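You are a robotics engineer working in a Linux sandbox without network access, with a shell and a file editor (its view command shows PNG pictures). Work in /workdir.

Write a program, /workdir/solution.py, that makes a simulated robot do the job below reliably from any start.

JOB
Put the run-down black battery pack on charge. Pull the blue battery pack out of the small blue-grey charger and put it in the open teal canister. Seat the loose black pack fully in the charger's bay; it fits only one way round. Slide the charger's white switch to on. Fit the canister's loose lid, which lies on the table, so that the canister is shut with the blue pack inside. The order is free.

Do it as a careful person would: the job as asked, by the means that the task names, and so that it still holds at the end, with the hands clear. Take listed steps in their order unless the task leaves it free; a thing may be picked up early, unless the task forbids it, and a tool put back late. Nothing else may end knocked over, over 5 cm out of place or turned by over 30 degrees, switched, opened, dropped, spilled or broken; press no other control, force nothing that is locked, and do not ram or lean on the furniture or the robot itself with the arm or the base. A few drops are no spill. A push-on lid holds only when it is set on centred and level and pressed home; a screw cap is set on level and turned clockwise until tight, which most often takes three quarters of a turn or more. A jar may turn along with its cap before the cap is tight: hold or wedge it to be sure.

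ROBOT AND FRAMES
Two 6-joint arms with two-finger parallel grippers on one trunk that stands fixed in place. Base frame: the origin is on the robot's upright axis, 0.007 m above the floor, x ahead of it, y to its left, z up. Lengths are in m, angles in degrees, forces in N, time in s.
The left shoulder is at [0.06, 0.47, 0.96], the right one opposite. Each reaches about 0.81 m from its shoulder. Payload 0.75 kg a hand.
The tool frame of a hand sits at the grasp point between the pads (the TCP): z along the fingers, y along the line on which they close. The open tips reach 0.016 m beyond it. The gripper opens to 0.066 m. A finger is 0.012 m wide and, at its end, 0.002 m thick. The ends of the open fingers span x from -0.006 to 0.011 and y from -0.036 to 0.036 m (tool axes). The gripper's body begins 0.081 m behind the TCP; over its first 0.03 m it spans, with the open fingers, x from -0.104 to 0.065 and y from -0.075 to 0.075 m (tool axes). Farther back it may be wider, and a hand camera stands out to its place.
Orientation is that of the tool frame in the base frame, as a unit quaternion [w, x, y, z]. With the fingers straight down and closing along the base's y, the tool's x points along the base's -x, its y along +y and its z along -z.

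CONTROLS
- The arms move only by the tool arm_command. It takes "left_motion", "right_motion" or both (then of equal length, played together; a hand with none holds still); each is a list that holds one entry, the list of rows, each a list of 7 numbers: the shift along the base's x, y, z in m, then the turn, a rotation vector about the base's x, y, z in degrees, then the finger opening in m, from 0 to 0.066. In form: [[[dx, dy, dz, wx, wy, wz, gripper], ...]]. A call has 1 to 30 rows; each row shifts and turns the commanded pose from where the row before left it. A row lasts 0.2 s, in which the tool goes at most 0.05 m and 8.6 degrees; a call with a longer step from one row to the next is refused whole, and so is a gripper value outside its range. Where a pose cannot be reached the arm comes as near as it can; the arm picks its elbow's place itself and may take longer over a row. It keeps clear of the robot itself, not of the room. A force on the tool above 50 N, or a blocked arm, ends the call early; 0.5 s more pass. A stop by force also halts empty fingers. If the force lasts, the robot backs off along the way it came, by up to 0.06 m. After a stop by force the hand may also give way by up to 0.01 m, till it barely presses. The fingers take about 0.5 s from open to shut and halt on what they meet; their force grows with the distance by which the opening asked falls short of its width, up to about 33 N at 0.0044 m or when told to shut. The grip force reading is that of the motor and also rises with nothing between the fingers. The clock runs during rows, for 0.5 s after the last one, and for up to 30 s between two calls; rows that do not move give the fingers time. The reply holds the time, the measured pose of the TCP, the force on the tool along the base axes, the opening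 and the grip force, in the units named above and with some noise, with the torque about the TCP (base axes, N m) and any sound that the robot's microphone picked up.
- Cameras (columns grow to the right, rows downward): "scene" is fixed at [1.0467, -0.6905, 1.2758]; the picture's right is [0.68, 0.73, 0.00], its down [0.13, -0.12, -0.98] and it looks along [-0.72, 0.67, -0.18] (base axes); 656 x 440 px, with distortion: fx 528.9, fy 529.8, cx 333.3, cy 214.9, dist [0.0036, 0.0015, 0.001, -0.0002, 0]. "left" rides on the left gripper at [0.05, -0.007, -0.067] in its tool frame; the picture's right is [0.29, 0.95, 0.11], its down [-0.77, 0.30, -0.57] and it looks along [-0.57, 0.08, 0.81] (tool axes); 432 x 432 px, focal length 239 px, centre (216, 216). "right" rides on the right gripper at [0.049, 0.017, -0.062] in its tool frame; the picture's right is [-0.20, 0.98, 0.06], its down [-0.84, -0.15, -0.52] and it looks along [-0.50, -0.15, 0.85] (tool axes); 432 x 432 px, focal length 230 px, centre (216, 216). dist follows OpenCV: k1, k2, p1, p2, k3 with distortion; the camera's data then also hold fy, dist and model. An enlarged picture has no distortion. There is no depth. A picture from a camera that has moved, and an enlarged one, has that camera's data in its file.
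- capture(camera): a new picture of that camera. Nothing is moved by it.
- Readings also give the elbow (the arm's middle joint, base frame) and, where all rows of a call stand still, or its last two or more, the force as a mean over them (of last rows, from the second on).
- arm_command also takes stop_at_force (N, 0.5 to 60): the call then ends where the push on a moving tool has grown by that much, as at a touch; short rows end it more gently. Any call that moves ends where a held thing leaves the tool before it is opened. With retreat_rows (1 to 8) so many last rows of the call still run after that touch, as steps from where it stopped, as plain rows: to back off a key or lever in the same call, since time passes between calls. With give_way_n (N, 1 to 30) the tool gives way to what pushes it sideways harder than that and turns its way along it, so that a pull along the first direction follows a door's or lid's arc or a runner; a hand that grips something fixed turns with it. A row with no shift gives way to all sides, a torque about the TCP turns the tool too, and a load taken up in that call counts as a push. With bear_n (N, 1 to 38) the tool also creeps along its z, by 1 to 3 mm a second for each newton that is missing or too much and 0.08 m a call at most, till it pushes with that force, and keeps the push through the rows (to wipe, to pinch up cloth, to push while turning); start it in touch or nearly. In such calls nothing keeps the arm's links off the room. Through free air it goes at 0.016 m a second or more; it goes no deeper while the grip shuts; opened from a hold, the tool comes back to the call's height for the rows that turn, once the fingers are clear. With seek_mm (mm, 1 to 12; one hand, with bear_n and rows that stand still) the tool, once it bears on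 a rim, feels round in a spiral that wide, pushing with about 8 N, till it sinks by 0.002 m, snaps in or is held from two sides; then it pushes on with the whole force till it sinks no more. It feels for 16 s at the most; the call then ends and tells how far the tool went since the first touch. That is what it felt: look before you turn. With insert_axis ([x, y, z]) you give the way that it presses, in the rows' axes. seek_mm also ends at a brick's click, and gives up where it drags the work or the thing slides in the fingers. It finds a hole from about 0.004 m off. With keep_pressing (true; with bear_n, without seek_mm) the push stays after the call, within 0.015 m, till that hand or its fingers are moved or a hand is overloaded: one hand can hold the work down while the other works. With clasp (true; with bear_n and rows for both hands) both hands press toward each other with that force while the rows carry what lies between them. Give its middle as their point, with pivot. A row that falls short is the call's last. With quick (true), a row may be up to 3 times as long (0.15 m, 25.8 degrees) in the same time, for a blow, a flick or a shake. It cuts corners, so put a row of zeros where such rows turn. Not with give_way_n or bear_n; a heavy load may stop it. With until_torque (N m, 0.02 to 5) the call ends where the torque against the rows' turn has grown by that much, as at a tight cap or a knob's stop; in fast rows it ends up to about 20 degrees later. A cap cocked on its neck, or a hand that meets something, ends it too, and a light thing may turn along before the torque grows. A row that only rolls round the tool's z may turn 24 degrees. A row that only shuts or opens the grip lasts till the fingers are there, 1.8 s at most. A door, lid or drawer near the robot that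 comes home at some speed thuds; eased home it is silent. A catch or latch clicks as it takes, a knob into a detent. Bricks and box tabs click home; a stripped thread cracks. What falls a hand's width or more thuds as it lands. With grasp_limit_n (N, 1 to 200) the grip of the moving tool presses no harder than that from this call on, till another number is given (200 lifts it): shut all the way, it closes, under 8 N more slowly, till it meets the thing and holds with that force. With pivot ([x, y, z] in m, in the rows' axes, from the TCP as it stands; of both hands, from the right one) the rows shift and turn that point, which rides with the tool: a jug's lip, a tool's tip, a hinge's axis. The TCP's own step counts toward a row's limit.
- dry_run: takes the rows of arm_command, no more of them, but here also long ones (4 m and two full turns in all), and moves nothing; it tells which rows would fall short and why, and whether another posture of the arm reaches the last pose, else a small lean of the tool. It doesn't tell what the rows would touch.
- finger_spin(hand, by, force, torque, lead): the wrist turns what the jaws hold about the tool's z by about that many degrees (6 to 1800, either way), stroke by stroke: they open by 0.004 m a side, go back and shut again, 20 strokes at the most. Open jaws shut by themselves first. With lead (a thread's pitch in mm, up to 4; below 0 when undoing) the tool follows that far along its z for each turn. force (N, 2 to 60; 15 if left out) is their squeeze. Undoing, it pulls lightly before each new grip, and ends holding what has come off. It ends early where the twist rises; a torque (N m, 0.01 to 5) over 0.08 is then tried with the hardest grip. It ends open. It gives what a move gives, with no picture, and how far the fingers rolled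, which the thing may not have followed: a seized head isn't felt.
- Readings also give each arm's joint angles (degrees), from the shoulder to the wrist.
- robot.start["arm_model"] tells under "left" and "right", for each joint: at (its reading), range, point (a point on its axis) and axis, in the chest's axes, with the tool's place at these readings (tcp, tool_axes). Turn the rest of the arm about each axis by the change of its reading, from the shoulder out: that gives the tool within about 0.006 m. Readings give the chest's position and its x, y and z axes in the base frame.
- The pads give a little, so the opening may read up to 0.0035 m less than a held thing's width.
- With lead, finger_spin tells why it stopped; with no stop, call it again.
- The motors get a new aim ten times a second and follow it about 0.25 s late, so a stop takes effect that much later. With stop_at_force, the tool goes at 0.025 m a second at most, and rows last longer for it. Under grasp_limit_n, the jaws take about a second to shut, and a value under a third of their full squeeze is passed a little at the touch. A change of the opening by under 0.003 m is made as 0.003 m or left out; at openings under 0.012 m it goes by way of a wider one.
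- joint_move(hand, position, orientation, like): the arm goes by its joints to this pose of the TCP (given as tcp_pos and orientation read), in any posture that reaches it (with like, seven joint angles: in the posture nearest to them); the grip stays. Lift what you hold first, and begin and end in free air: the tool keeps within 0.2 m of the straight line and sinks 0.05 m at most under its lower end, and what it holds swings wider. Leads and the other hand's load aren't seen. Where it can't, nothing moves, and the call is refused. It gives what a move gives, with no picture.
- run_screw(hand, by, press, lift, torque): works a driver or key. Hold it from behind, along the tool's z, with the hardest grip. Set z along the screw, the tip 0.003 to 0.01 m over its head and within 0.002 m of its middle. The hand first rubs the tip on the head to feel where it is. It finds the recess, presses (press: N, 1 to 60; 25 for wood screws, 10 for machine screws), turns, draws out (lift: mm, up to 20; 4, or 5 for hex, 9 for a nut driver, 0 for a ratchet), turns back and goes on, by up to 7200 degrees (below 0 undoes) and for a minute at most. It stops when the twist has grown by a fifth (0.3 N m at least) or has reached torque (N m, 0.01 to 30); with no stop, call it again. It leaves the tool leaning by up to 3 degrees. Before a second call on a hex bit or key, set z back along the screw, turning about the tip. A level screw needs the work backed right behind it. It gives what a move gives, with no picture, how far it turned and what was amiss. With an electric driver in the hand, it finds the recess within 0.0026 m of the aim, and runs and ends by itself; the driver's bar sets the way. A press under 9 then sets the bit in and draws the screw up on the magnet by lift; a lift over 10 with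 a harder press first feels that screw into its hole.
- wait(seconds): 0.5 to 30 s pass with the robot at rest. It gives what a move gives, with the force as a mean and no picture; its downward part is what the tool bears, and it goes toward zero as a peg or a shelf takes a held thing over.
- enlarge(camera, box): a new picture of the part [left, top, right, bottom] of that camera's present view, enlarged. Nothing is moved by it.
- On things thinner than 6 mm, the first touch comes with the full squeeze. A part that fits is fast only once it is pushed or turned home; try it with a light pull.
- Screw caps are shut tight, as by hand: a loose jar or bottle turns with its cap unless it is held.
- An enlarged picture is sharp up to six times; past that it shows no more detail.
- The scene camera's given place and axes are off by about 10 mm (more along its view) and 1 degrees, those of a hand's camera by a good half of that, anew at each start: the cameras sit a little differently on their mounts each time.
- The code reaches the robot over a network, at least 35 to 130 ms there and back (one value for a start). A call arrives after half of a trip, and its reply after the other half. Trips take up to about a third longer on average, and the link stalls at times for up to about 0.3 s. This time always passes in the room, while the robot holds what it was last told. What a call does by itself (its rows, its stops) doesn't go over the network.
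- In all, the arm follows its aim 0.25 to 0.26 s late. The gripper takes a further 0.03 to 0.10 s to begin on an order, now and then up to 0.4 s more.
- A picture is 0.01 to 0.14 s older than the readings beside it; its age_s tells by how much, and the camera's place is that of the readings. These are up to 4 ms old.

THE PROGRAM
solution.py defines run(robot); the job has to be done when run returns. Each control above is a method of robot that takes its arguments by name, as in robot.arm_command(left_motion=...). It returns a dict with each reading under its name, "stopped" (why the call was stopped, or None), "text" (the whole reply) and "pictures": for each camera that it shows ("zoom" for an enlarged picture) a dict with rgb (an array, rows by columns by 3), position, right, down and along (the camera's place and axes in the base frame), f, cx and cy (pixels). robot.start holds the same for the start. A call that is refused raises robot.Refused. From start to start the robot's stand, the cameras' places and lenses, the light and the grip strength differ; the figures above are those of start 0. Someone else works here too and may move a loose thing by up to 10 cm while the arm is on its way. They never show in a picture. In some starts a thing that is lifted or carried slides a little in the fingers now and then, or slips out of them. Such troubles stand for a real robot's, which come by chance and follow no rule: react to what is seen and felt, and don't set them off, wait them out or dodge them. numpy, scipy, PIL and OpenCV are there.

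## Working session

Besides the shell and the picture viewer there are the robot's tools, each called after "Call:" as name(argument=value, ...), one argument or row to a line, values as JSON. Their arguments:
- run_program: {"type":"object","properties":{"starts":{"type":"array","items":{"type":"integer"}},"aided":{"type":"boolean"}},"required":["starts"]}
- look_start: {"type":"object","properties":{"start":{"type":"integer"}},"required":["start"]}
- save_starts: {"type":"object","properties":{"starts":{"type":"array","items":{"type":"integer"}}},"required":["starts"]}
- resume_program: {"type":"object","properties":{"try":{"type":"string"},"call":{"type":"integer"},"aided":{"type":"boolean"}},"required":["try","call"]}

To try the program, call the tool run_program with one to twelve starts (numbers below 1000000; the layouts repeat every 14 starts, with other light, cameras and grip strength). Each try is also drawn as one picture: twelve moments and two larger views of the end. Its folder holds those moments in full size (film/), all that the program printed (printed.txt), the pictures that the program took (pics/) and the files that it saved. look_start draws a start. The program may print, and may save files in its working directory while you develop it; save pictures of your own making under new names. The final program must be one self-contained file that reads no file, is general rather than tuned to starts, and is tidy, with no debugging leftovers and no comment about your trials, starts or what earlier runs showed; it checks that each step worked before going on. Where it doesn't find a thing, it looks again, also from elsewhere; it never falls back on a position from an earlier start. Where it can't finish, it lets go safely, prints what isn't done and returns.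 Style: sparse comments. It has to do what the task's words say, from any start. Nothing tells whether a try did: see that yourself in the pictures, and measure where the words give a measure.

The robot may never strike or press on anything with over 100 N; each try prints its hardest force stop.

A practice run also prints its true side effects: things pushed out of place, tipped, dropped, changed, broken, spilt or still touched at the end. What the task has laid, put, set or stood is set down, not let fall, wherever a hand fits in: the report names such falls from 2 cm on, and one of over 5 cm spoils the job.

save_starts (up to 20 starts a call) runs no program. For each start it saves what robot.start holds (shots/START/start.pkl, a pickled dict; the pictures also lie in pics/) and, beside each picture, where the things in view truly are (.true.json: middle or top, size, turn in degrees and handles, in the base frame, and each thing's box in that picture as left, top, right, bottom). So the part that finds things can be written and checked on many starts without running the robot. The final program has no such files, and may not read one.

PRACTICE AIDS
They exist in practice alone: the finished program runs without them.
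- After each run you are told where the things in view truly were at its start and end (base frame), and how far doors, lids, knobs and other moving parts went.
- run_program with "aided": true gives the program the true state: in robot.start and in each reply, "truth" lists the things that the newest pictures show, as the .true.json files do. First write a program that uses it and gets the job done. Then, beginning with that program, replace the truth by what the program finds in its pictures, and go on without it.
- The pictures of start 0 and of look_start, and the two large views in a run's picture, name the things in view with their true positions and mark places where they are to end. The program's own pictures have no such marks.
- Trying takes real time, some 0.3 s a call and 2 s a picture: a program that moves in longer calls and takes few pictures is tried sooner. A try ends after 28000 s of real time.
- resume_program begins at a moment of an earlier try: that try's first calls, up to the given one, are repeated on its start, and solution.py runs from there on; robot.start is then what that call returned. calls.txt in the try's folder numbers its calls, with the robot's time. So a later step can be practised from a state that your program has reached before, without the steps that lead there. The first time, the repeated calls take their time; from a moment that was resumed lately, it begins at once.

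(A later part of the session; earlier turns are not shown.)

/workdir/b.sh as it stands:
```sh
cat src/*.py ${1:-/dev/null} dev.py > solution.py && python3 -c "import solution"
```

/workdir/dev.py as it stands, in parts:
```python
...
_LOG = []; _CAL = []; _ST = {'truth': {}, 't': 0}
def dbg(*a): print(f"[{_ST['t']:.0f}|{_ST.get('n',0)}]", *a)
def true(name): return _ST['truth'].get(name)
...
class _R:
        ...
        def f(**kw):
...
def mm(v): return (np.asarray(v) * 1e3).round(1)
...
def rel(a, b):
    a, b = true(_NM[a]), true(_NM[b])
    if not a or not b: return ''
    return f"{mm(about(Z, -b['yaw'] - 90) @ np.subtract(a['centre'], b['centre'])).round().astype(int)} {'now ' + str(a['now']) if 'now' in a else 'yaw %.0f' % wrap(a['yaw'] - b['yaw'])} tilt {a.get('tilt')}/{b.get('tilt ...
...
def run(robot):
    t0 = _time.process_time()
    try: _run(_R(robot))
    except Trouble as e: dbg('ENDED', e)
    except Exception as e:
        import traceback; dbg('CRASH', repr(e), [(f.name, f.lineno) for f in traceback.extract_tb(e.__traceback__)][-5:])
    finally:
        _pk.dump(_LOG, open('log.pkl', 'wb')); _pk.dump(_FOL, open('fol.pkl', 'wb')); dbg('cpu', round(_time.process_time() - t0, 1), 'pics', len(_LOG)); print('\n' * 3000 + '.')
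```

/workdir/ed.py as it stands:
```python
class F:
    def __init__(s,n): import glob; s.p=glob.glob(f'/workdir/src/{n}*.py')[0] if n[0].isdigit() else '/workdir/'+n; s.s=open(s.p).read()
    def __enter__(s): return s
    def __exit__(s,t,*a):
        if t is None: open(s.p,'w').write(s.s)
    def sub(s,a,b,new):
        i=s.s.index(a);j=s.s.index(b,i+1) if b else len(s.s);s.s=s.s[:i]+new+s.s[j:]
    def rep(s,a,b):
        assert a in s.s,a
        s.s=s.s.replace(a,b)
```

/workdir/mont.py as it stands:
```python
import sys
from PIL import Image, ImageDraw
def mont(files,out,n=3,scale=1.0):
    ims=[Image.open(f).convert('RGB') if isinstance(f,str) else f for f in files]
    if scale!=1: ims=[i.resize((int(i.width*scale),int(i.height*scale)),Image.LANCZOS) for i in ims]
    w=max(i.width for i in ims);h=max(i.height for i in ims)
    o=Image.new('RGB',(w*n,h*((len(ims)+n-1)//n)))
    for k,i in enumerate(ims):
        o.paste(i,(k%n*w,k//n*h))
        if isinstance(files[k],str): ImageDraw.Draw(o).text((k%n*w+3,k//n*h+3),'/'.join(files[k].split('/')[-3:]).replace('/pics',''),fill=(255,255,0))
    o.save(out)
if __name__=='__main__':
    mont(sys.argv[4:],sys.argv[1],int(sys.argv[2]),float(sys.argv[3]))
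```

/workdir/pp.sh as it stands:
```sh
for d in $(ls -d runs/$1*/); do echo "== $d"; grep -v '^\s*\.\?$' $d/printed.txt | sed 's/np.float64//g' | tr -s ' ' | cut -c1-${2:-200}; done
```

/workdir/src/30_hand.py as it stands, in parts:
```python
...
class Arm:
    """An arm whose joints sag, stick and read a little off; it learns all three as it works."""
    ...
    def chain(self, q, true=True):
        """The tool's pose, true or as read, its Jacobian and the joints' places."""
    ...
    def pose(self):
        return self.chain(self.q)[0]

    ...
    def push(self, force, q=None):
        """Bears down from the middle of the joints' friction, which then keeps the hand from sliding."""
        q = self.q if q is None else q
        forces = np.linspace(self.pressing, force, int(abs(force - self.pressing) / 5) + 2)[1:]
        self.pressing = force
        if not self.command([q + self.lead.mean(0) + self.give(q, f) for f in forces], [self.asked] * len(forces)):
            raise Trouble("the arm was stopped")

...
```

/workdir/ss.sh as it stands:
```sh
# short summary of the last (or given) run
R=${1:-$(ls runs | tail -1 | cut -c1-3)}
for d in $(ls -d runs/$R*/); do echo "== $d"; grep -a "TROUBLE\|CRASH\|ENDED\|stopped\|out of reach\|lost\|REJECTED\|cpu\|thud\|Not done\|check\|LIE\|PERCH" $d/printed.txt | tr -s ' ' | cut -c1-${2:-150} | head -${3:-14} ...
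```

Call:
run_program(
  starts=[20,24,25,28],
  aided=true,
)

```text
start 20: the program ran to its end; ended at 285 s after 154 calls; force stops 1, the hardest at 50 N; side effects: none; picture: runs/032_start20/film.png
truly, at the start (base frame, m): battery charger middle [0.591, -0.26, 0.916], turned -92.0 degrees; blue battery pack middle [0.611, -0.261, 0.946], turned -92.0 degrees; canister middle [0.458, -0.094, 0.964], turned -92.0 degrees; black battery pack middle [0.39, -0.337, 0.912], turned -87.0 degrees; charger bay top [0.611, -0.261, 0.931], turned -92.0 degrees; charger switch middle [0.562, -0.271, 0.934], slid to 0.0 (shut 0.0, open 0.014); wooden word sign middle [0.641, 0.545, 0.945], turned -54.0 degrees
truly, at the end (base frame, m): battery charger middle [0.585, -0.261, 0.916], turned -92.0 degrees; canister middle [0.455, -0.092, 0.964], turned -92.0 degrees; black battery pack middle [0.605, -0.262, 0.946], turned -93.0 degrees; charger bay top [0.605, -0.262, 0.931], turned -92.0 degrees; charger switch middle [0.556, -0.286, 0.934], slid to 0.014 (shut 0.0, open 0.014); wooden word sign middle [0.641, 0.545, 0.945], turned -54.0 degrees; battery charger cord middle [0.565, -0.474, 0.909]
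truly, parts that move: charger switch slides from 0 (shut) to 14 (open) mm: 0 at the start, 0 to 14 on the way, 14 at the end; pig spring turns from -25 (shut) to 25 (open) degrees: -0 at the start, -0 to -0 on the way, -0 at the end; yellow pig body turns from -22 (shut) to 22 (open) degrees: 0 at the start, 0 to 0 on the way, 0 at the end








































































































































































































































































































































































































































































































































































































































































































































































































































































































































































































































































































































































































































































































































































































































































































































































































































































































































































































































































































































































































































































































































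

























































































































































































































































































































































































































































.

start 24: the program ran to its end; ended at 356 s after 230 calls; force stops 2, the hardest at 50 N; side effects: bear battery is still touched; picture: runs/032_start24/film.png
truly, at the start (base frame, m): battery charger middle [0.551, -0.164, 0.925], turned -91.0 degrees; blue battery pack middle [0.571, -0.164, 0.955], turned -91.0 degrees; canister middle [0.413, -0.002, 0.974], turned -91.0 degrees; black battery pack middle [0.377, -0.254, 0.921], turned -74.0 degrees; charger bay top [0.571, -0.164, 0.94], turned -91.0 degrees; charger switch middle [0.523, -0.175, 0.943], slid to 0.0 (shut 0.0, open 0.014); battery charger cord middle [0.535, -0.378, 0.918]; battery charger plug middle [0.596, -0.485, 0.946], turned -91.0 degrees; wooden word sign middle [0.612, 0.628, 0.954], turned -38.0 degrees
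truly, at the end (base frame, m): battery charger middle [0.526, -0.176, 0.925], turned -90.0 degrees; canister middle [0.413, -0.001, 0.974], turned -91.0 degrees; black battery pack middle [0.322, -0.476, 1.187], turned 64.0 degrees; charger bay top [0.546, -0.176, 0.94], turned -90.0 degrees; charger switch middle [0.498, -0.188, 0.943], slid to 0.0 (shut 0.0, open 0.014); battery charger cord middle [0.521, -0.387, 0.919]; battery charger plug middle [0.596, -0.485, 0.946], turned -91.0 degrees; wooden word sign middle [0.612, 0.628, 0.954], turned -38.0 degrees
truly, parts that move: charger switch slides from 0 (shut) to 14 (open) mm: 0 at the start, 0 to 0 on the way, 0 at the end





































































































































































































































































































































































































































































































































































































































































































































































































































































































































































































































































































































































































































































































































































































































































































































































































































































































































































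




























































































































































































































































































































































































































































































































































































































































































































































































































.

start 25: the program ran to its end; ended at 323 s after 189 calls; force stops 1, the hardest at 50 N; side effects: bear battery is still touched; picture: runs/032_start25/film.png
truly, at the start (base frame, m): battery charger middle [0.616, -0.27, 0.915], turned -97.0 degrees; blue battery pack middle [0.636, -0.272, 0.945], turned -97.0 degrees; canister middle [0.496, -0.094, 0.964], turned -97.0 degrees; black battery pack middle [0.441, -0.31, 0.911], turned -96.0 degrees; charger bay top [0.636, -0.272, 0.93], turned -97.0 degrees; charger switch middle [0.587, -0.278, 0.933], slid to 0.0 (shut 0.0, open 0.014); wooden word sign middle [0.681, 0.459, 0.944], turned -48.0 degrees
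truly, at the end (base frame, m): battery charger middle [0.598, -0.276, 0.915], turned -98.0 degrees; canister middle [0.496, -0.094, 0.964], turned -97.0 degrees; black battery pack middle [0.316, -0.469, 1.244], turned -115.0 degrees; charger bay top [0.618, -0.279, 0.93], turned -98.0 degrees; charger switch middle [0.568, -0.284, 0.933], slid to 0.0 (shut 0.0, open 0.014); battery charger cord middle [0.565, -0.486, 0.908]; wooden word sign middle [0.681, 0.459, 0.944], turned -48.0 degrees
truly, parts that move: charger switch slides from 0 (shut) to 14 (open) mm: 0 at the start, 0 to 0 on the way, 0 at the end













































































































































































































































































































































































































































































































































































































































































































































































































































































































































































































































































































































































































































































































































































































































































































































































































































































































































































































































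




















































































































































































































































































































































































































































































































































































































































































































































.

start 28: the program ran to its end; ended at 281 s after 162 calls; force stops 1, the hardest at 50 N; side effects: none; picture: runs/032_start28/film.png
truly, at the start (base frame, m): battery charger middle [0.597, 0.165, 0.912], turned -95.0 degrees; blue battery pack middle [0.617, 0.164, 0.941], turned -95.0 degrees; canister middle [0.471, 0.337, 0.96], turned -95.0 degrees; black battery pack middle [0.389, 0.108, 0.908], turned -112.0 degrees; charger bay top [0.617, 0.164, 0.927], turned -95.0 degrees; charger switch middle [0.568, 0.156, 0.93], slid to 0.0 (shut 0.0, open 0.014)
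truly, at the end (base frame, m): battery charger middle [0.569, 0.179, 0.912], turned -92.0 degrees; canister middle [0.471, 0.336, 0.96], turned -94.0 degrees; black battery pack middle [0.589, 0.179, 0.942], turned -91.0 degrees; charger bay top [0.589, 0.179, 0.927], turned -92.0 degrees; charger switch middle [0.54, 0.155, 0.93], slid to 0.014 (shut 0.0, open 0.014); lid middle [0.471, 0.336, 1.036], turned -113.0 degrees
truly, parts that move: charger switch slides from 0 (shut) to 14 (open) mm: 0 at the start, 0 to 14 on the way, 14 at the end

















































































































































































































































































































































































































































































































































































































































































































































































































































































































































































































































































































































































































































































































































































































































































































































































































































































































































































































































































































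
















































































































































































































































































































































































































































































































































































































































































.
```

```bash
cd /workdir && python3 - <<'EOF'
from ed import F
with F('dev.py') as f:
    f.rep("""def dbg(*a): print(f"[{_ST['t']:.0f}|{_ST.get('n',0)}]", *a)""","""_OUT = []
def dbg(*a): _OUT.append(' '.join(map(str, (f"[{_ST['t']:.0f}|{_ST.get('n',0)}]", *a))))""")
    f.rep("; print('\\n' * 3000 + '.')","; open('dbg.txt', 'w').write('\\n'.join(_OUT) + '\\n')")
EOF
for d in runs/*/; do [ -f $d/printed.txt ] && cp $d/printed.txt $d/dbg.txt; done; sed -i 's/printed.txt/dbg.txt/' pp.sh ss.sh
for r in 032_start20 032_start28; do echo == $r; ./pp.sh $r 170 | sed -n '/STEP seat_black/,/STEP switch_on/p' | sed -n '/touch_down/,$p' | cut -d' ' -f2- | head -40; done; echo; ./pp.sh 032_start24 170 | sed -n '/STEP seat_black/,/STEP switch_on/p' | sed -n '/touch_down/,$p' | cut -d' ' -f2- | head -40
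```

```text
== 032_start20
touch_down -3.2 o44.8 z957.3 L36 F10 [21 1 34] yaw 0 tilt 7/0 @[ 578 -261 916]
bear 5 o44.8 z957.2 L36 F8 [20 1 34] yaw 0 tilt 7/0 @[ 579 -261 916]
pressmove 5 [-1.3 0.3 -1.7] o44.8 L35.5 F[18. 10. 2.] [19 -1 32] yaw 1 tilt 6/0 @[ 576 -261 916]
look#18 charg : HELD 0.80 d[ 1. -0.1 -0.1] r[ 0.1 -0.9 -0.2] tilt 8/6 charg 0.96/1[-2 -7 -2]
in_bay centre [20. -0.3 30.9] tilt 8 yaw 0.7 [19 -1 32] yaw 1 tilt 6/0 @[ 576 -261 916]
pressmove 2 [-1.2 0. 0.3] o44.8 L35.5 F[19. 10. -0.] [19 0 32] yaw 1 tilt 6/0 @[ 571 -264 916]
look#19 charg : HELD 0.79 d[-0.8 0.1 -0.5] r[-0.5 -0.7 0.7] tilt 7/6
in_bay centre [14.1 -3.4 31.2] tilt 7 yaw -0.3 [19 0 32] yaw 1 tilt 6/0 @[ 571 -264 916]
pressmove 6 [-0.5 -0.5 1.4] o44.8 L30.1 F[-7. -4. 10.] [20 1 31] yaw 1 tilt 2/0 @[ 570 -265 916]
look#20 charg : HELD 0.84 d[0.2 0. 0.4] r[ 0.6 2.2 -0.6] tilt 2/2 charg 0.95/0[-2 -6 -2]
in_bay centre [20.6 0.9 29.4] tilt 2 yaw 0.4 [20 1 31] yaw 1 tilt 2/0 @[ 570 -265 916]
push 12 o44.8 z954.9 L30 F14 [19 1 31] yaw 0 tilt 1/0 @[ 570 -265 916]
push 18 o44.8 z954.6 L29 F16 [20 0 30] yaw 0 tilt 1/0 @[ 567 -265 916]
push 24 o44.8 z954.0 L29 F21 [20 0 30] yaw 0 tilt 1/0 @[ 565 -265 916]
push 2 o44.8 z955.1 L29 F2 [20 1 31] yaw 0 tilt 1/0 @[ 563 -266 916]
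grip 0.066 o65.8 z955.5 L29 F4 [20 1 31] yaw 0 tilt 0/0 @[ 563 -266 916]
push 0 o65.8 z955.7 L29 F1 [20 1 31] yaw 0 tilt 0/0 @[ 563 -266 916]
lift 0.04 o65.8 z994.6 L29 F-9 [20 1 31] yaw 0 tilt 0/0 @[ 563 -266 916]
grip 0.03 o29.7 z995.9 L29 F-10 [20 1 31] yaw 0 tilt 0/0 @[ 563 -266 916]
settle [0 1 2][0 1 1][0 1 0] o29.7 z981.4 L29 F5 [20 1 31] yaw 0 tilt 0/0 @[ 563 -266 916]
touch_down 0.9 o29.7 z974.4 L29 F12 [21 0 31] yaw -2 tilt 1/0 @[ 564 -265 916]
push 12 o29.7 z974.1 L29 F15 [20 1 31] yaw -2 tilt 2/0 @[ 563 -266 916]
push 20 o30.1 z974.2 L28 F24 [20 0 31] yaw -2 tilt 2/0 @[ 561 -266 916]
push 27 o30.1 z973.8 L28 F32 [20 0 30] yaw -2 tilt 2/0 @[ 559 -266 916]
push 33 o30.1 z973.6 L28 F33 [19 0 30] yaw -2 tilt 2/0 @[ 559 -266 916]
!! heard: snap | stopped in row 3 (right hand): the force on the tool passed its limit at 50 N (the readings are from after the stop); the commanded pose is now
push 39 o29.7 z974.3 L28 F3 [20 0 30] yaw -2 tilt 0/0 @[ 557 -266 916]
grip 0.03 o29.7 z974.3 L28 F3 [20 0 30] yaw -2 tilt 0/0 @[ 557 -266 916]
lift 0.04 o29.7 z1025.5 L29 F-9 [20 0 30] yaw -2 tilt 0/0 @[ 557 -266 916]
grip 0.066 o65.8 z1026.0 L29 F-2 [20 0 30] yaw -2 tilt 0/0 @[ 557 -266 916]
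STEP put_back
look#21 charg : charg 0.92/6[ 0 -7 -2]
look#22 charg : charg 0.92/1[ 0 -7 -1]
settle [-1 0 -1] o65.8 z954.7 L34 F5 [20 0 30] yaw -2 tilt 0/0 @[ 557 -266 916]
grip 0.039 o45.1 z952.9 L34 F5 [20 0 30] yaw -1 tilt 0/0 @[ 557 -266 916]
pressmove 3 [-2.2 -1.4 -3.1] o45.1 L33.7 F[-18. -8. 0.] [20 0 30] yaw -1 tilt 0/0 @[ 585 -263 916]
grip 0.066 o66.1 z947.4 L33 F-2 [20 0 30] yaw -1 tilt 0/0 @[ 585 -263 916]
push 0 o66.1 z947.4 L33 F1 [20 0 30] yaw -1 tilt 0/0 @[ 585 -263 916]
lift 0.04 o66.1 z985.2 L33 F-8 [20 0 30] yaw -1 tilt 0/0 @[ 585 -263 916]
STEP switch_on
== 032_start28
touch_down -3.1 o44.6 z952.0 L41 F7 [20 0 34] yaw 0 tilt 12/0 @[594 167 912]
bear 5 o44.6 z951.7 L42 F15 [20 0 33] yaw -1 tilt 12/0 @[594 167 912]
pressmove 5 [-4.5 1.2 0.3] o44.6 L40.7 F[ 6. -5. -2.] [17 2 34] yaw -1 tilt 11/0 @[590 169 912]
look#19 charg : HELD 0.95 d[-0.5 -0.1 -0.3] r[ 0. -1.3 -0. ] tilt 7/11 charg 0.95/1[ 7 -1 -3]
in_bay centre [16. 1.3 31.4] tilt 7 yaw -1.0 [17 2 34] yaw -1 tilt 11/0 @[590 169 912]
pressmove 6 [-1.1 1.4 -0. ] o44.6 L34.6 F[-20. 14. 5.] [19 -1 31] yaw 0 tilt 4/0 @[588 172 912]
look#20 charg : HELD 0.96 d[ 0.1 -0.3 -0.1] r[-0. 0. -0.1] tilt 1/4 charg 0.94/1[ 6 -1 -3]
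in_bay centre [18.9 -1.1 28.6] tilt 1 yaw -0.0 [19 -1 31] yaw 0 tilt 4/0 @[588 172 912]
push 12 o44.6 z949.1 L34 F8 [19 -1 31] yaw 0 tilt 3/0 @[588 172 912]
push 18 o44.6 z948.9 L33 F16 [19 0 30] yaw 1 tilt 2/0 @[585 172 912]
push 24 o44.6 z948.9 L33 F27 [19 0 30] yaw 1 tilt 2/0 @[585 172 912]
push 2 o44.6 z949.6 L33 F-1 [19 0 31] yaw 1 tilt 1/0 @[583 173 912]
grip 0.066 o65.9 z950.2 L33 F3 [19 0 31] yaw 1 tilt 0/0 @[583 173 912]
push 0 o65.9 z950.1 L33 F-0 [19 0 31] yaw 1 tilt 0/0 @[583 173 912]
lift 0.04 o65.9 z993.1 L34 F-10 [19 0 31] yaw 1 tilt 0/0 @[583 173 912]
grip 0.03 o29.9 z995.0 L33 F-10 [19 0 31] yaw 1 tilt 0/0 @[583 173 912]
settle [ 0 -1 -2] o29.9 z973.4 L33 F2 [19 0 31] yaw 1 tilt 0/0 @[583 173 912]
touch_down 1.3 o29.9 z969.0 L34 F16 [21 0 30] yaw 0 tilt 0/0 @[583 173 912]
push 12 o29.9 z969.0 L33 F11 [19 0 30] yaw 1 tilt 3/0 @[583 173 912]
push 20 o29.9 z969.3 L33 F17 [18 0 31] yaw 1 tilt 6/0 @[583 173 912]
push 27 o29.9 z969.4 L32 F30 [18 0 32] yaw 1 tilt 9/0 @[583 173 912]
!! stopped in row 3 (left hand): the force on the tool passed its limit at 50 N (the readings are from after the stop); the commanded pose is now the measured on
push 33 o29.9 z970.9 L32 F-0 [17 1 33] yaw 1 tilt 12/0 @[583 173 912]
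grip 0.03 o29.9 z971.1 L32 F-2 [20 -1 31] yaw 0 tilt 0/0 @[582 174 912]
lift 0.04 o29.9 z1027.3 L34 F-10 [20 -1 31] yaw 0 tilt 0/0 @[582 174 912]
grip 0.066 o65.9 z1027.2 L33 F-4 [20 -1 31] yaw 0 tilt 0/0 @[582 174 912]
TROUBLE the black pack does not snap in
grip 0.066 o65.9 z1027.2 L33 F-4 [20 -1 31] yaw 0 tilt 0/0 @[582 174 912]
lift 0.03 o65.9 z1070.5 L35 F-14 [20 -1 31] yaw 0 tilt 0/0 @[582 174 912]
grip 0.066 o65.9 z1070.5 L35 F-12 [20 -1 31] yaw 0 tilt 0/0 @[582 174 912]
STEP seat_black
look#21 black : charg 0.88/3[ 7 -2 -3] black 0.94/-1[ 6 -2 -6] PERCH t3
settle [1 0 0] o65.9 z949.1 L31 F6 [20 -1 31] yaw 0 tilt 0/0 @[582 174 912]
grip 0 o45.0 z949.0 L31 F6 [20 0 31] yaw 0 tilt 0/0 @[582 173 912]
lift 0.015 o45.0 z961.1 L31 F-10 [19 1 43] yaw -1 tilt 0/0 @[582 173 912]
look#22 : HELD 0.94 d[ 0.8 -0.3 -0.9] r[ 0.7 -1.2 0.5] tilt 2/0
look#23 charg : HELD 0.96 d[-0. -0.2 -0.2] r[ 0.4 -0.2 0.1] tilt 1/2 charg 0.95/1[ 7 0 -3]
look#24 charg : HELD 0.97 d[-0.1 -0.1 0. ] r[ 0.4 -0. 0.2] tilt 0/1 charg 0.96/1[ 7 0 -3]
settle [0 0 0] o45.0 z961.5 L39 F2 [20 0 43] yaw 0 tilt 9/0 @[582 173 912]
touch_down -2.9 o45.0 z952.3 L40 F10 [21 -1 34] yaw -1 tilt 9/0 @[582 173 912]

touch_down -2.4 o45.1 z972.2 L37 F9 [20 1 34] yaw -1 tilt 8/0 @[ 550 -164 925]
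bear 5 o45.1 z971.9 L37 F12 [21 1 34] yaw -1 tilt 8/0 @[ 550 -164 925]
pressmove 5 [-1.8 -0.4 -0.8] o45.1 L36.9 F[17. 13. 4.] [18 -1 33] yaw 1 tilt 8/0 @[ 548 -165 925]
look#20 charg : HELD 0.86 d[-1.2 -0.8 1.6] r[-0.7 0.3 -1.1] tilt 8/8 charg 0.96/1[-8 7 1]
in_bay centre [17.3 0.3 29.8] tilt 8 yaw 1.6 [18 -1 33] yaw 1 tilt 8/0 @[ 548 -165 925]
pressmove 2 [-0.7 0.6 0.1] o45.1 L37.1 F[17. 15. 0.] [17 -2 33] yaw 1 tilt 8/0 @[ 546 -166 925]
look#21 charg : HELD 0.88 d[-0.1 -0.3 -0. ] r[-0.3 -0. -0.3] tilt 8/8 charg 0.97/1[-8 7 1]
in_bay centre [17.3 -0.9 29.9] tilt 8 yaw 1.7 [17 -2 33] yaw 1 tilt 8/0 @[ 546 -166 925]
pressmove 6 [-1.9 0.3 0.5] o45.1 L29.4 F[-17. -12. 6.] [21 0 31] yaw -1 tilt 1/0 @[ 543 -167 925]
look#22 charg : HELD 0.86 d[0.5 0.3 0.9] r[-0.1 0.2 0. ] tilt 0/1 charg 0.97/1[-8 6 1]
in_bay centre [21.2 1. 27.2] tilt 0 yaw -0.0 [21 0 31] yaw -1 tilt 1/0 @[ 543 -167 925]
push 12 o45.1 z969.6 L29 F14 [20 -1 31] yaw -1 tilt 1/0 @[ 543 -167 925]
push 18 o45.1 z969.6 L29 F20 [20 -1 31] yaw -1 tilt 1/0 @[ 542 -167 925]
push 24 o45.1 z969.3 L29 F20 [20 -1 31] yaw -1 tilt 1/0 @[ 542 -167 925]
push 2 o45.1 z969.9 L28 F0 [19 -1 31] yaw -1 tilt 1/0 @[ 541 -168 925]
grip 0.066 o66.0 z969.9 L28 F-1 [19 -1 31] yaw 0 tilt 0/0 @[ 541 -168 925]
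push 0 o66.0 z969.8 L28 F3 [19 -1 31] yaw 0 tilt 0/0 @[ 541 -168 925]
lift 0.04 o66.0 z1011.1 L28 F-8 [19 -1 31] yaw 0 tilt 0/0 @[ 541 -168 925]
grip 0.03 o29.9 z1014.1 L28 F-7 [19 -1 31] yaw 0 tilt 0/0 @[ 541 -168 925]
settle [ 0 -1 -4][ 1 0 -1] o29.9 z990.8 L28 F-6 [19 -1 31] yaw -1 tilt 0/0 @[ 541 -168 925]
touch_down 2.9 o29.9 z986.6 L29 F16 [20 0 31] yaw 0 tilt 0/0 @[ 541 -168 925]
push 12 o29.9 z986.7 L29 F16 [19 -1 31] yaw -1 tilt 1/0 @[ 541 -168 925]
push 20 o29.9 z986.7 L28 F24 [18 -1 31] yaw -1 tilt 5/0 @[ 541 -168 925]
push 27 o29.9 z986.6 L28 F31 [18 -1 32] yaw -1 tilt 6/0 @[ 541 -168 925]
push 33 o29.9 z986.6 L28 F32 [17 -1 32] yaw -1 tilt 9/0 @[ 541 -168 925]
push 39 o29.9 z986.9 L28 F41 [17 -1 33] yaw -1 tilt 12/0 @[ 540 -168 925]
push 2 o29.9 z989.1 L27 F-4 [20 -1 31] yaw -1 tilt 0/0 @[ 540 -168 925]
grip 0.03 o29.9 z989.1 L27 F-4 [20 -1 31] yaw -1 tilt 0/0 @[ 540 -168 925]
push 0 o29.9 z989.0 L27 F1 [20 -1 31] yaw -1 tilt 0/0 @[ 540 -168 925]
lift 0.04 o29.9 z1033.9 L27 F-8 [20 -1 31] yaw -1 tilt 0/0 @[ 540 -168 925]
grip 0.066 o66.0 z1033.9 L27 F-8 [20 -1 31] yaw -1 tilt 0/0 @[ 540 -168 925]
TROUBLE the black pack does not snap in
grip 0.066 o66.0 z1034.0 L27 F-7 [20 -1 31] yaw -1 tilt 0/0 @[ 540 -168 925]
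lift 0.03 o66.0 z1061.0 L27 F-10 [20 -1 31] yaw -1 tilt 0/0 @[ 540 -168 925]
grip 0.066 o66.0 z1061.0 L27 F-10 [20 -1 31] yaw -1 tilt 0/0 @[ 540 -168 925]
STEP seat_black
look#23 black : charg 0.91/0[-8 6 1] black 0.93/-1[-10 6 -7] PERCH t2
settle [0 0 0] o66.0 z961.1 L29 F6 [20 -1 31] yaw -1 tilt 0/0 @[ 540 -168 925]
grip 0 o45.1 z961.1 L29 F4 [20 -1 31] yaw -1 tilt 0/0 @[ 540 -167 925]
lift 0.015 o45.1 z973.9 L29 F-10 [20 0 44] yaw -1 tilt 0/0 @[ 540 -167 925]
```

```bash
cd /workdir; cat > t16.py <<'EOF'
from tools import *
# model-free look at the calls: what was sent and what the joints did
print(open('runs/032_start24/calls.txt').read()[-200:]);print(os.listdir('runs/032_start24'))
EOF
python3 t16.py; grep -an "push 12\|push 39\|in_bay\|touch_down" runs/032_start24/dbg.txt | head -12 | cut -c1-60; ./pp.sh 032_start25 170 | sed -n '/STEP seat_black/,$p' | grep -a "TROUBLE\|in_bay\|push 24\|push 3\|Stopped" | cut -d' ' -f2- | head -30
```

```text
_command
223 343.3 s arm_command
224 344.3 s arm_command
225 345.3 s arm_command
226 346.3 s arm_command
227 347.1 s arm_command
228 347.9 s joint_move
229 354.5 s arm_command
230 356.3 s arm_command

['dbg.txt', 'film', 'calls.txt', 'solution.py', 'printed.txt', 'fol.pkl', 'pics', 'log.pkl', 'film.png']
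14:[45|23]   touch_down -0.2 o45.1 z951.7 L31 F11 [20  0 30]
24:[62|34]   touch_down -0.2 o41.4 z923.5 L31 F10 [  30 -180
49:[146|76]   touch_down -2.4 o45.1 z972.2 L37 F9 [20  1 34]
53:[149|79]   in_bay centre [17.3  0.3 29.8] tilt 8 yaw 1.6 
56:[150|81]   in_bay centre [17.3 -0.9 29.9] tilt 8 yaw 1.7 
59:[153|83]   in_bay centre [21.2  1.  27.2] tilt 0 yaw -0.0
60:[154|84]   push 12 o45.1 z969.6 L29 F14 [20 -1 31] yaw -1
69:[170|95]   touch_down 2.9 o29.9 z986.6 L29 F16 [20  0 31]
70:[171|96]   push 12 o29.9 z986.7 L29 F16 [19 -1 31] yaw -1
74:[176|100]   push 39 o29.9 z986.9 L28 F41 [17 -1 33] yaw -
93:[204|122]   touch_down -2.6 o45.1 z964.8 L37 F8 [20  0 36
97:[206|125]   in_bay centre [17.3 -1.2 31.6] tilt 9 yaw 0.4
in_bay centre [17.8 -1. 32.7] tilt 8 yaw 1.1 [17 -1 34] yaw 0 tilt 9/0 @[ 616 -270 915]
in_bay centre [20.4 0.3 29.8] tilt 0 yaw -0.2 [21 0 31] yaw -1 tilt 0/0 @[ 612 -271 915]
push 24 o44.8 z957.9 L30 F26 [19 0 30] yaw -1 tilt 1/0 @[ 610 -271 915]
push 33 o29.3 z976.6 L29 F31 [16 0 33] yaw -1 tilt 16/0 @[ 608 -271 915]
push 39 o29.6 z977.4 L28 F1 [15 0 33] yaw -1 tilt 18/0 @[ 608 -271 915]
TROUBLE the black pack does not snap in
in_bay centre [19. -0. 30.] tilt 7 yaw 1.1 [19 -1 32] yaw 0 tilt 6/0 @[ 603 -272 915]
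in_bay centre [15.6 -3.1 30.4] tilt 7 yaw 0.8 [19 -1 33] yaw 0 tilt 7/0 @[ 599 -274 915]
in_bay centre [20.3 1. 28.9] tilt 1 yaw 0.4 [20 1 31] yaw 0 tilt 2/0 @[ 599 -275 915]
push 24 o45.2 z953.6 L33 F22 [19 0 30] yaw -1 tilt 1/0 @[ 595 -276 915]
push 33 o29.3 z975.4 L32 F38 [14 -1 33] yaw 0 tilt 22/0 @[ 593 -276 915]
push 39 o29.6 z974.4 L32 F43 [12 -1 34] yaw 0 tilt 33/0 @[ 593 -276 915]
TROUBLE the black pack does not snap in
TROUBLE the arm was stopped
the arm was stopped. Not done: seat the black pack, put the charger back, switch it on, shut the canister.
```

```bash
cd /workdir && cat > mkx.py <<'EOF'
import pickle,sys,numpy as np
run,call=sys.argv[1],int(sys.argv[2])
e=[e for e in pickle.load(open(f'runs/{run}/fol.pkl','rb')) if e['n']<call][-1]
print(f"\n_AIM, _WAY, _PRESS, _SIDE = np.array({e['aim'].tolist()}), np.array({e['way'].tolist()}), {e['press']}, '{e['side']}'")
EOF
cat > x_push0.py <<'EOF'

def run(robot):
    arm = Arm(robot, _SIDE); arm.aim, arm.way, arm.pressing, arm.asked, arm.adrift = _AIM, _WAY, _PRESS, 0, False
    q0, p0 = arm.q, arm.pose.p
    def show(tag):
        x = _ST['x']; J = arm.chain(arm.q)[1]; w = np.r_[x[_SIDE + '_contact_force'], x[_SIDE + '_torque']]
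        dbg(tag, 'dq', np.degrees(arm.q - q0).round(2), 'aim-q', np.degrees(arm.aim - arm.q).round(2), 'd', mm(arm.pose.p - p0), '\n      W', w.round(2), 'tau', (J.T @ w).round(2), rel('black', 'charger'))
    dbg('Jz', arm.chain(q0)[1][2], 'Jx', arm.chain(q0)[1][0])
    for f in (6, 12, 18, 24, 24, 24, 30, 36):
        arm.push(f, q0); robot.wait(seconds=1); show(f)
        if arm.snapped: break
    for f in (18, 6, 0):
        arm.push(f, q0); robot.wait(seconds=1); show(f)
EOF
python3 mkx.py 032_start24 83 > x.py; cat x_push0.py >> x.py; ./b.sh x.py
```

```text
(no output)
```

Call:
resume_program(
  try="032_start24",
  call=83,
  aided=true,
)

```text
start 24: the program ran to its end; ended at 180 s after 20 calls; force stops 0; side effects: bear battery is still touched; picture: runs/033_start24/film.png
truly, at the start (base frame, m): battery charger middle [0.551, -0.164, 0.925], turned -91.0 degrees; blue battery pack middle [0.571, -0.164, 0.955], turned -91.0 degrees; canister middle [0.413, -0.002, 0.974], turned -91.0 degrees; black battery pack middle [0.377, -0.254, 0.921], turned -74.0 degrees; charger bay top [0.571, -0.164, 0.94], turned -91.0 degrees; charger switch middle [0.523, -0.175, 0.943], slid to 0.0 (shut 0.0, open 0.014); battery charger cord middle [0.535, -0.378, 0.918]; battery charger plug middle [0.596, -0.485, 0.946], turned -91.0 degrees; wooden word sign middle [0.612, 0.628, 0.954], turned -38.0 degrees
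truly, at the end (base frame, m): battery charger middle [0.543, -0.167, 0.927], turned -91.0 degrees; canister middle [0.413, -0.001, 0.974], turned -91.0 degrees; black battery pack middle [0.562, -0.168, 0.957], turned -92.0 degrees; charger bay top [0.562, -0.168, 0.942], turned -91.0 degrees; charger switch middle [0.514, -0.179, 0.944], slid to 0.0 (shut 0.0, open 0.014); lid middle [0.576, 0.035, 0.928], turned -80.0 degrees; battery charger cord middle [0.53, -0.381, 0.919]; book middle [0.783, -0.157, 1.017], turned 80.0 degrees; wooden word sign middle [0.612, 0.628, 0.954], turned -38.0 degrees
truly, parts that move: charger switch slides from 0 (shut) to 14 (open) mm: 0 at the start, 0 to 0 on the way, 0 at the end
```

```bash
cd /workdir && ./pp.sh 033 200
```

```text
== runs/033_start24/
[153|0] Jz [-0.0001 -0.5813 -0.378 -0.0644 -0.0714 -0. ] Jx [-0.3084 0.0098 -0.1699 -0.1043 -0.1177 -0. ]
[154|1] push 6 o45.1 z972.5 L31 F1 
[155|2] 6 dq [-0.04 -0.07 0.04 0.19 0.02 -0.48] aim-q [ 0.04 -0.73 0.19 0.5 0.35 0.48] d [-0.3 -0.1 0.2] 
 W [-3.7 -2.2 2.6 0.08 -0.5 0.15] tau [ 0.2 -2.01 -0.5 -0.3 0.12 -0.09] [21 0 31] yaw -1 tilt 1/0 @[ 543 -167 925]
[156|3] push 12 o45.1 z972.0 L31 F8 
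[158|4] 12 dq [-0.05 -0.05 0.03 0.27 0.26 -0.44] aim-q [0.05 0.01 0.76 1.11 0.65 0.44] d [-0.9 -0.6 -0.3] 
 W [ 0.2 -1.1 7.6 0.2 -0.68 0.17] tau [-0.44 -5.07 -3.41 -0.92 -1.06 -0.04] [20 -1 31] yaw -1 tilt 1/0 @[ 543 -167 925]
[159|5] push 18 o45.1 z972.0 L31 F16 
[161|6] 18 dq [-0.26 -0.24 0.26 0.92 0. -0.84] aim-q [0.26 0.95 1.11 1.15 1.46 0.84] d [-1.1 -1. -0.3] 
 W [11.2 8.7 17. -0.02 -0.75 0.2 ] tau [ 1.07 -10.27 -10.08 -1.69 -4.39 -0.18] [20 -1 31] yaw -1 tilt 2/0 @[ 543 -167 925]
[162|7] push 24 o45.1 z971.6 L30 F17 
[164|8] 24 dq [-0.27 -0.24 0.13 1.31 0.64 -0.9 ] aim-q [0.27 1.7 1.81 1.45 1.36 0.9 ] d [-2.7 -1.6 -0.7] 
 W [ 8. 2.2 18.3 0.53 -0.81 0.42] tau [ -0.95 -11.46 -9.52 -1.84 -3.62 -0.1 ] [20 -1 31] yaw -1 tilt 1/0 @[ 541 -168 925]
[164|9] push 24 o45.1 z971.5 L30 F18 
[166|10] 24 dq [-0.26 -0.25 0.17 1.28 0.64 -0.76] aim-q [0.27 1.72 1.77 1.49 1.37 0.76] d [-2.8 -1.7 -0.8] 
 W [ 7.1 2. 18.1 0.5 -0.8 0.4] tau [ -0.79 -11.33 -9.23 -1.77 -3.43 -0.09] [20 -1 31] yaw -1 tilt 1/0 @[ 541 -168 925]
[167|11] push 24 o45.1 z971.5 L30 F18 
[169|12] 24 dq [-0.26 -0.25 0.17 1.28 0.64 -0.76] aim-q [0.27 1.72 1.77 1.49 1.37 0.76] d [-2.8 -1.7 -0.8] 
 W [ 7.4 2.5 17.7 0.45 -0.85 0.38] tau [ -0.66 -11.1 -9.21 -1.79 -3.51 -0.1 ] [20 -1 31] yaw -1 tilt 1/0 @[ 541 -168 925]
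[170|13] !! heard: snap
[170|13] push 30 o45.1 z971.1 L30 F31 
[171|14] 30 dq [-0.2 -0.26 0.22 1.27 0.81 -0.72] aim-q [0.21 2.48 2.3 2.18 1.74 0.72] d [-3.6 -1.7 -1.2] 
 W [28.3 19.2 31.3 -0.3 -0.52 0.16] tau [ 0.95 -17.92 -19.43 -3.19 -8.59 -0.29] [20 -1 30] yaw -1 tilt 0/0 @[ 540 -168 925]
[173|15] push 18 o45.1 z971.3 L30 F18 
[174|16] 18 dq [-0.16 -0.23 0.13 1.18 0.95 -0.68] aim-q [0.16 0.94 1.24 0.89 0.51 0.69] d [-3.7 -1.7 -1. ] 
 W [11.5 9. 17.2 0. -0.21 0.19] tau [ 1.1 -9.93 -9.8 -1.36 -4.09 -0.16] [20 -1 30] yaw -1 tilt 0/0 @[ 540 -168 925]
[176|17] push 6 o45.1 z971.4 L30 F2 
[177|18] 6 dq [-0.13 -0.3 0.27 1.03 0.8 -0.56] aim-q [ 0.13 -0.5 -0.05 -0.34 -0.43 0.56] d [-3.7 -1.7 -0.9] 
 W [-4.7 -2.9 2.6 -0.07 0.21 -0.1 ] tau [-0.09 -1.36 0.43 0.08 1.03 0.05] [20 -1 30] yaw -1 tilt 0/0 @[ 540 -168 925]
[178|19] push 0 o45.1 z972.9 L31 F-7 
[180|20] 0 dq [-0.12 -0.32 0.21 0.73 0.31 -0.35] aim-q [ 0.12 -1.23 -0.56 -0.73 -0.49 0.35] d [-2. -0.9 0.6] 
 W [-13.9 -11.8 -6.3 -0.03 0.18 -0.07] tau [-1.64 3.57 6.49 0.55 3.97 0.04] [19 -1 30] yaw -1 tilt 1/1 @[ 543 -167 927]
[180|20] cpu 0.1 pics 0
```

```bash
cd /workdir && python3 - <<'EOF'
s=open('x_push0.py').read()
s=s[:s.index("    for f in (6, 12")]+'''    K = Arm.STIFFNESS
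    for s in (0.4, 0.2, 0.01, -0.2, -0.4, 0.6, 0.8, 0.3):
        arm.STIFFNESS = K / np.array([1, 1, 1, s, s, 1]); q0, p0 = arm.q, arm.pose.p
        for f in (18, 30):
            arm.push(f, q0)
        show(s)
        arm.push(7, arm.q)
'''
open('x_push0.py','w').write(s)
EOF
python3 mkx.py 032_start24 83 > x.py; cat x_push0.py >> x.py; ./b.sh x.py
```

```text
(no output)
```

Call:
resume_program(
  try="032_start24",
  call=83,
  aided=true,
)

```text
start 24: the program ran to its end; ended at 189 s after 24 calls; force stops 0; side effects: bear battery is still touched; picture: runs/034_start24/film.png
truly, at the start (base frame, m): battery charger middle [0.551, -0.164, 0.925], turned -91.0 degrees; blue battery pack middle [0.571, -0.164, 0.955], turned -91.0 degrees; canister middle [0.413, -0.002, 0.974], turned -91.0 degrees; black battery pack middle [0.377, -0.254, 0.921], turned -74.0 degrees; charger bay top [0.571, -0.164, 0.94], turned -91.0 degrees; charger switch middle [0.523, -0.175, 0.943], slid to 0.0 (shut 0.0, open 0.014); battery charger cord middle [0.535, -0.378, 0.918]; battery charger plug middle [0.596, -0.485, 0.946], turned -91.0 degrees; wooden word sign middle [0.612, 0.628, 0.954], turned -38.0 degrees
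truly, at the end (base frame, m): battery charger middle [0.536, -0.171, 0.925], turned -88.0 degrees; canister middle [0.413, -0.001, 0.974], turned -91.0 degrees; black battery pack middle [0.556, -0.171, 0.955], turned -88.0 degrees; charger bay top [0.556, -0.171, 0.94], turned -88.0 degrees; charger switch middle [0.508, -0.184, 0.943], slid to 0.0 (shut 0.0, open 0.014); lid middle [0.576, 0.035, 0.928], turned -80.0 degrees; battery charger cord middle [0.528, -0.383, 0.918]; book middle [0.783, -0.157, 1.017], turned 80.0 degrees; wooden word sign middle [0.612, 0.628, 0.954], turned -38.0 degrees
truly, parts that move: charger switch slides from 0 (shut) to 14 (open) mm: 0 at the start, 0 to 0 on the way, 0 at the end
```

```bash
cd /workdir && ./pp.sh 034 200 | grep -av " push [137]"
```

```text
== runs/034_start24/
[153|0] Jz [-0.0001 -0.5814 -0.3781 -0.0643 -0.0714 -0. ] Jx [-0.3084 0.0099 -0.1698 -0.1043 -0.1177 -0. ]
[156|2] 0.4 dq [-0.02 -0.15 0.36 0.07 -0.13 -0.46] aim-q [0.03 2.37 2.16 1.32 1.05 0.47] d [-0.8 -0.6 -0.7] 
 W [14.2 11.5 28. 0.21 -0.76 0.22] tau [ 1.55 -16.76 -15.27 -2.27 -6.07 -0.08] [20 -1 31] yaw -1 tilt 1/0 @[ 543 -167 925]
[160|5] !! heard: snap
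[160|5] 0.2 dq [ 0.01 -0.08 0.42 -0.08 -0.52 -0.4 ] aim-q [-0. 2.3 2.09 0.76 0.9 0.4 ] d [-0.1 0.2 -1.2] 
 W [15.2 12.8 30.2 -0.25 0.25 -0.24] tau [ 1.43 -16.94 -15.43 -2. -5.4 0.07] [20 -1 30] yaw 1 tilt 0/0 @[ 543 -167 925]
[165|8] 0.01 dq [ 0.09 -0.14 0.5 -0.54 -0.63 0.49] aim-q [-0.09 2.35 2.02 0.57 0.48 -0.49] d [ 0.2 0.1 -0.5] 
 W [12.2 11.9 30.4 0.17 0.23 -0.28] tau [ 1.86 -17.36 -15.2 -1.51 -5.21 0.33] [20 0 30] yaw 1 tilt 0/0 @[ 543 -168 925]
[169|11] -0.2 dq [ 0.06 -0.32 0.95 -0.69 -1.18 0.46] aim-q [-0.06 2.53 1.57 0.01 0.45 -0.46] d [ 0.3 -0.1 -0.8] 
 W [ 6. 7.7 28.8 0.08 0.27 -0.5 ] tau [ 1.47 -16.42 -12.94 -1.29 -3.63 0.47] [19 0 30] yaw 0 tilt 0/0 @[ 543 -168 925]
[174|14] -0.4 dq [ 0.32 -0.3 1.16 -1.75 -1.4 1.31] aim-q [-0.32 2.51 1.39 0.36 0.08 -1.31] d [ 0.4 0.4 -0.8] 
 W [ 6.2 10.4 31.5 -0.01 0.46 -0.55] tau [ 2.69 -17.76 -14.27 -1.3 -4.06 0.45] [20 0 30] yaw 0 tilt 0/0 @[ 543 -168 925]
[178|17] 0.6 dq [-0.03 -0.2 0.45 0.19 -0.25 -0.13] aim-q [0.03 2.4 2.12 1.98 1.81 0.13] d [-1.1 -0.4 -0.9] 
 W [25.3 18.3 29.8 0.12 -0.26 -0.03] tau [ 1.24 -17.18 -18.79 -2.69 -7.94 0.09] [20 0 30] yaw 0 tilt 0/0 @[ 542 -169 925]
[183|20] 0.8 dq [-0.22 -0.24 0.29 1.07 0.08 -0.82] aim-q [0.22 2.43 2.26 1.76 2.06 0.82] d [-1.8 -0.9 -0.9] 
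 W [23.6 17.4 28.9 -0.07 -0.91 0.14] tau [ 1.47 -17. -18.44 -3. -7.98 -0.18] [20 0 30] yaw 0 tilt 0/0 @[ 539 -170 925]
[188|23] 0.3 dq [-0. -0.2 0.52 -0.17 -0.59 0.01] aim-q [ 0. 2.36 2.03 1.17 1.29 -0.01] d [-0.2 -0.1 -0.5] 
 W [13.2 11.6 25.9 -0.09 -0.2 -0.25] tau [ 1.39 -14.76 -14.05 -1.83 -5.13 0.15] [20 0 30] yaw 1 tilt 0/0 @[ 536 -171 925]
[189|24] cpu 0.1 pics 0
```

```bash
cd /workdir; for r in 032_start24 032_start25; do echo == $r; ./pp.sh $r 200 | grep -a "TROUBLE\|!!\|PERCH" | tail -22 | cut -c1-170; done; ./pp.sh 032_start25 150 | sed -n '/PERCH/,$p' | tac | sed '/PERCH/q' | tac | head -12;  for r in 032_start20 032_start28; do ./pp.sh $r 170 | sed -n '/STEP shut_can/,$p' | tail -n +6| cut -d' ' -f2-; done
```

```text
== 032_start24
[48|26] !! heard: pop
[184|105] TROUBLE the black pack does not snap in
[190|110] look#23 black : charg 0.91/0[-8 6 1] black 0.93/-1[-10 6 -7] PERCH t2
[232|144] !! stopped in row 3 (right hand): the force on the tool passed its limit at 50 N (the readings are from after the stop); the commanded pose is now the measured 
[237|147] TROUBLE the black pack does not snap in
[244|153] look#29 black : charg 0.90/9[-7 6 -1] black 0.92/-1[-9 6 -4] PERCH t3
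[285|186] !! stopped in row 3 (right hand): the force on the tool passed its limit at 50 N (the readings are from after the stop); the commanded pose is now the measured 
[290|189] TROUBLE the black pack does not snap in
[297|195] look#35 black : charg 0.87/0[-7 5 -1] black 0.92/-1[-6 3 4] PERCH t5
[338|217] !! right hand out of reach, approached as far as the arm can: row 6 (row 6: joint 5 at its end (1 is at the shoulder); short by 0.015 m and 0.0 degrees)
[338|217] TROUBLE the arm was stopped
[340|219] !! right hand out of reach, approached as far as the arm can: row 1 (row 1: joint 5 at its end (1 is at the shoulder); short by 0.005 m and 0.0 degrees)
[342|221] !! right hand out of reach, approached as far as the arm can: row 1 (row 1: joint 5 at its end (1 is at the shoulder); short by 0.007 m and 0.0 degrees)
[343|223] !! right hand out of reach, approached as far as the arm can: row 1 (row 1: joint 5 at its end (1 is at the shoulder); short by 0.007 m and 0.0 degrees)
[345|225] !! right hand out of reach, approached as far as the arm can: row 1 (row 1: joint 5 at its end (1 is at the shoulder); short by 0.007 m and 0.0 degrees)
[347|227] !! right hand out of reach, approached as far as the arm can: row 1 (row 1: joint 5 at its end (1 is at the shoulder); short by 0.006 m and 0.0 degrees)
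== 032_start25
[51|26] !! heard: pop
[174|92] !! stopped in row 3 (right hand): the force on the tool passed its limit at 50 N (the readings are from after the stop); the commanded pose is now the measured o
[179|95] TROUBLE the black pack does not snap in
[186|101] look#19 black : charg 0.90/1[-2 -5 1] black 0.91/-1[ 0 -4 -1] PERCH t6
[247|145] TROUBLE the black pack does not snap in
[254|150] look#26 black : charg 0.86/7[-1 -5 -1] black 0.91/-1[-1 -5 -4] PERCH t2 LIE h24 top[-1 0 0] truetilt 81
[257|152] look#27 black : charg 0.86/1[-1 -5 -1] black 0.94/-1[-2 -5 0] PERCH t7 LIE h24 top[-1 0 0] truetilt 81
[301|174] !! right hand out of reach, approached as far as the arm can: row 6 (row 6: joint 5 at its end (1 is at the shoulder); short by 0.006 m and 0.0 degrees)
[301|174] TROUBLE the arm was stopped
[303|176] !! right hand out of reach, approached as far as the arm can: row 1 (row 1: joint 5 at its end (1 is at the shoulder); short by 0.012 m and 1.0 degrees)
[305|178] !! right hand out of reach, approached as far as the arm can: row 3 (row 3: joint 5 at its end (1 is at the shoulder); short by 0.006 m and 0.0 degrees)
[308|180] !! right hand out of reach, approached as far as the arm can: row 2 (row 2: joint 5 at its end (1 is at the shoulder); short by 0.005 m and 0.0 degrees)
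[310|182] !! right hand out of reach, approached as far as the arm can: row 2 (row 2: joint 5 at its end (1 is at the shoulder); short by 0.005 m and 0.0 degrees)
[312|184] !! right hand out of reach, approached as far as the arm can: row 2 (row 2: joint 5 at its end (1 is at the shoulder); short by 0.005 m and 0.0 degrees)
[314|186] !! right hand out of reach, approached as far as the arm can: row 1 (row 1: joint 5 at its end (1 is at the shoulder); short by 0.007 m and 0.0 degrees)
[257|152] look#27 black : charg 0.86/1[-1 -5 -1] black 0.94/-1[-2 -5 0] PERCH t7 LIE h24 top[-1 0 0] truetilt 81
[260|154] settle [ 0 -1 -1] o66.1 z951.7 L33 F7 [19 1 29] yaw 0 tilt 81/0 @[ 598 -276 915]
[262|155] grip 0 o44.8 z951.6 L33 F6 [19 0 29] yaw 0 tilt 81/0 @[ 598 -276 915]
[264|156] lift 0.015 o44.8 z966.2 L33 F-11 [20 2 44] yaw 0 tilt 81/0 @[ 598 -276 915]
[264|157] look#28 : HELD 0.87 d[0.3 0. 1.1] r[-0.2 1.2 -0.2] tilt 6/81
[274|160] look#29 : HELD 0.85 d[-0.6 0.3 -1.1] r[0.3 0.2 0.2] tilt 0/4 lid 0.80/2[ 1 -6 -2]
[280|163] touch_down 2.0 o44.8 z920.7 L52 F10 [-112 -18 -3] yaw -171 tilt 4/0 @[ 598 -276 915]
[282|164] grip 0.066 o66.1 z920.7 L52 F-0 [-111 -18 -4] yaw -171 tilt 0/0 @[ 598 -276 915]
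[285|165] lift 0.04 o66.1 z965.8 L53 F-10 [-111 -18 -4] yaw -171 tilt 0/0 @[ 598 -276 915]
[293|168] look#30 black : charg 0.89/7[-1 -6 -1] black 0.98/2[ 1 -4 -1]
[296|170] settle [1 1 1] o66.1 z923.3 L26 F2 [-111 -18 -4] yaw -171 tilt 0/0 @[ 598 -276 915]
[297|171] grip 0 o44.8 z923.0 L26 F-2 [-111 -17 -3] yaw -171 tilt 0/0 @[ 598 -276 915]
look#26 : HELD 0.90 d[ 0.9 -0.6 -1.6] r[0.5 0.6 0.5] tilt 1/0
look#27 canis : HELD 0.88 d[-0.7 -2.7 0.2] r[2.9 0.3 2.8] tilt 4/4 canis 1.00/1[ 0 -7 -1]
look#28 : HELD 0.89 d[0.1 0.1 0.3] r[-0. 0.2 -0. ] tilt 0/0
settle [0 0 1] o19.9 z1081.7 L44 F6 [-1 0 98] yaw 52 tilt 1/0 @[457 -93 964]
!! heard: snap
touch_down 0.3 o19.9 z1059.8 L45 F11 [ 1 0 75] yaw 53 tilt 1/1 @[457 -92 965]
push 6 o19.9 z1059.4 L45 F8 [ 0 1 75] yaw 53 tilt 0/0 @[457 -93 965]
look#29 : HELD 0.89 d[ 0. -0.3 0. ] r[0.3 0. 0.3] tilt 1/0
push 2 o19.9 z1059.4 L45 F4 [ 0 0 76] yaw 53 tilt 0/0 @[457 -93 964]
grip 0.066 o65.5 z1063.4 L45 F4 [-6 5 75] yaw 53 tilt 6/6 @[451 -88 969]
push 0 o65.8 z1063.8 L45 F1 [ 0 0 76] yaw 53 tilt 0/0 @[455 -92 964]
lift 0.04 o65.8 z1101.3 L45 F-9 [ 0 0 76] yaw 53 tilt 0/0 @[455 -92 964]
cpu 18.4 pics 30
look#32 : HELD 0.87 d[ 0.5 0.2 -1.2] r[-0.4 0.6 -0.2] tilt 0/0
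look#33 canis : HELD 0.88 d[-0.4 0.1 0.3] r[-0.1 0. -0.1] tilt 1/1 canis 1.00/1[ 4 1 -3]
look#34 : HELD 0.89 d[ 0.5 0.2 -0.2] r[-0.1 0.1 -0. ] tilt 0/1
settle [0 0 0] o20.2 z1076.3 L29 F8 [-2 0 97] yaw -20 tilt 1/0 @[472 336 960]
!! heard: snap
touch_down 0.4 o20.2 z1055.5 L30 F14 [ 0 0 76] yaw -20 tilt 1/0 @[471 336 960]
push 6 o20.2 z1055.4 L30 F6 [ 0 0 76] yaw -19 tilt 1/0 @[471 336 960]
look#35 : HELD 0.89 d[-0.3 -0.2 -0.3] r[ 0.1 -0.3 0. ] tilt 0/1
push 2 o20.2 z1055.4 L30 F-3 [ 0 0 76] yaw -19 tilt 1/0 @[471 336 960]
grip 0.066 o65.9 z1055.1 L30 F4 [ 0 0 76] yaw -19 tilt 0/0 @[471 336 960]
push 0 o65.9 z1055.0 L30 F1 [ 0 0 76] yaw -19 tilt 0/0 @[471 336 960]
lift 0.04 o65.9 z1098.4 L31 F-10 [ 0 0 76] yaw -19 tilt 0/0 @[471 336 960]
cpu 11.6 pics 36
```

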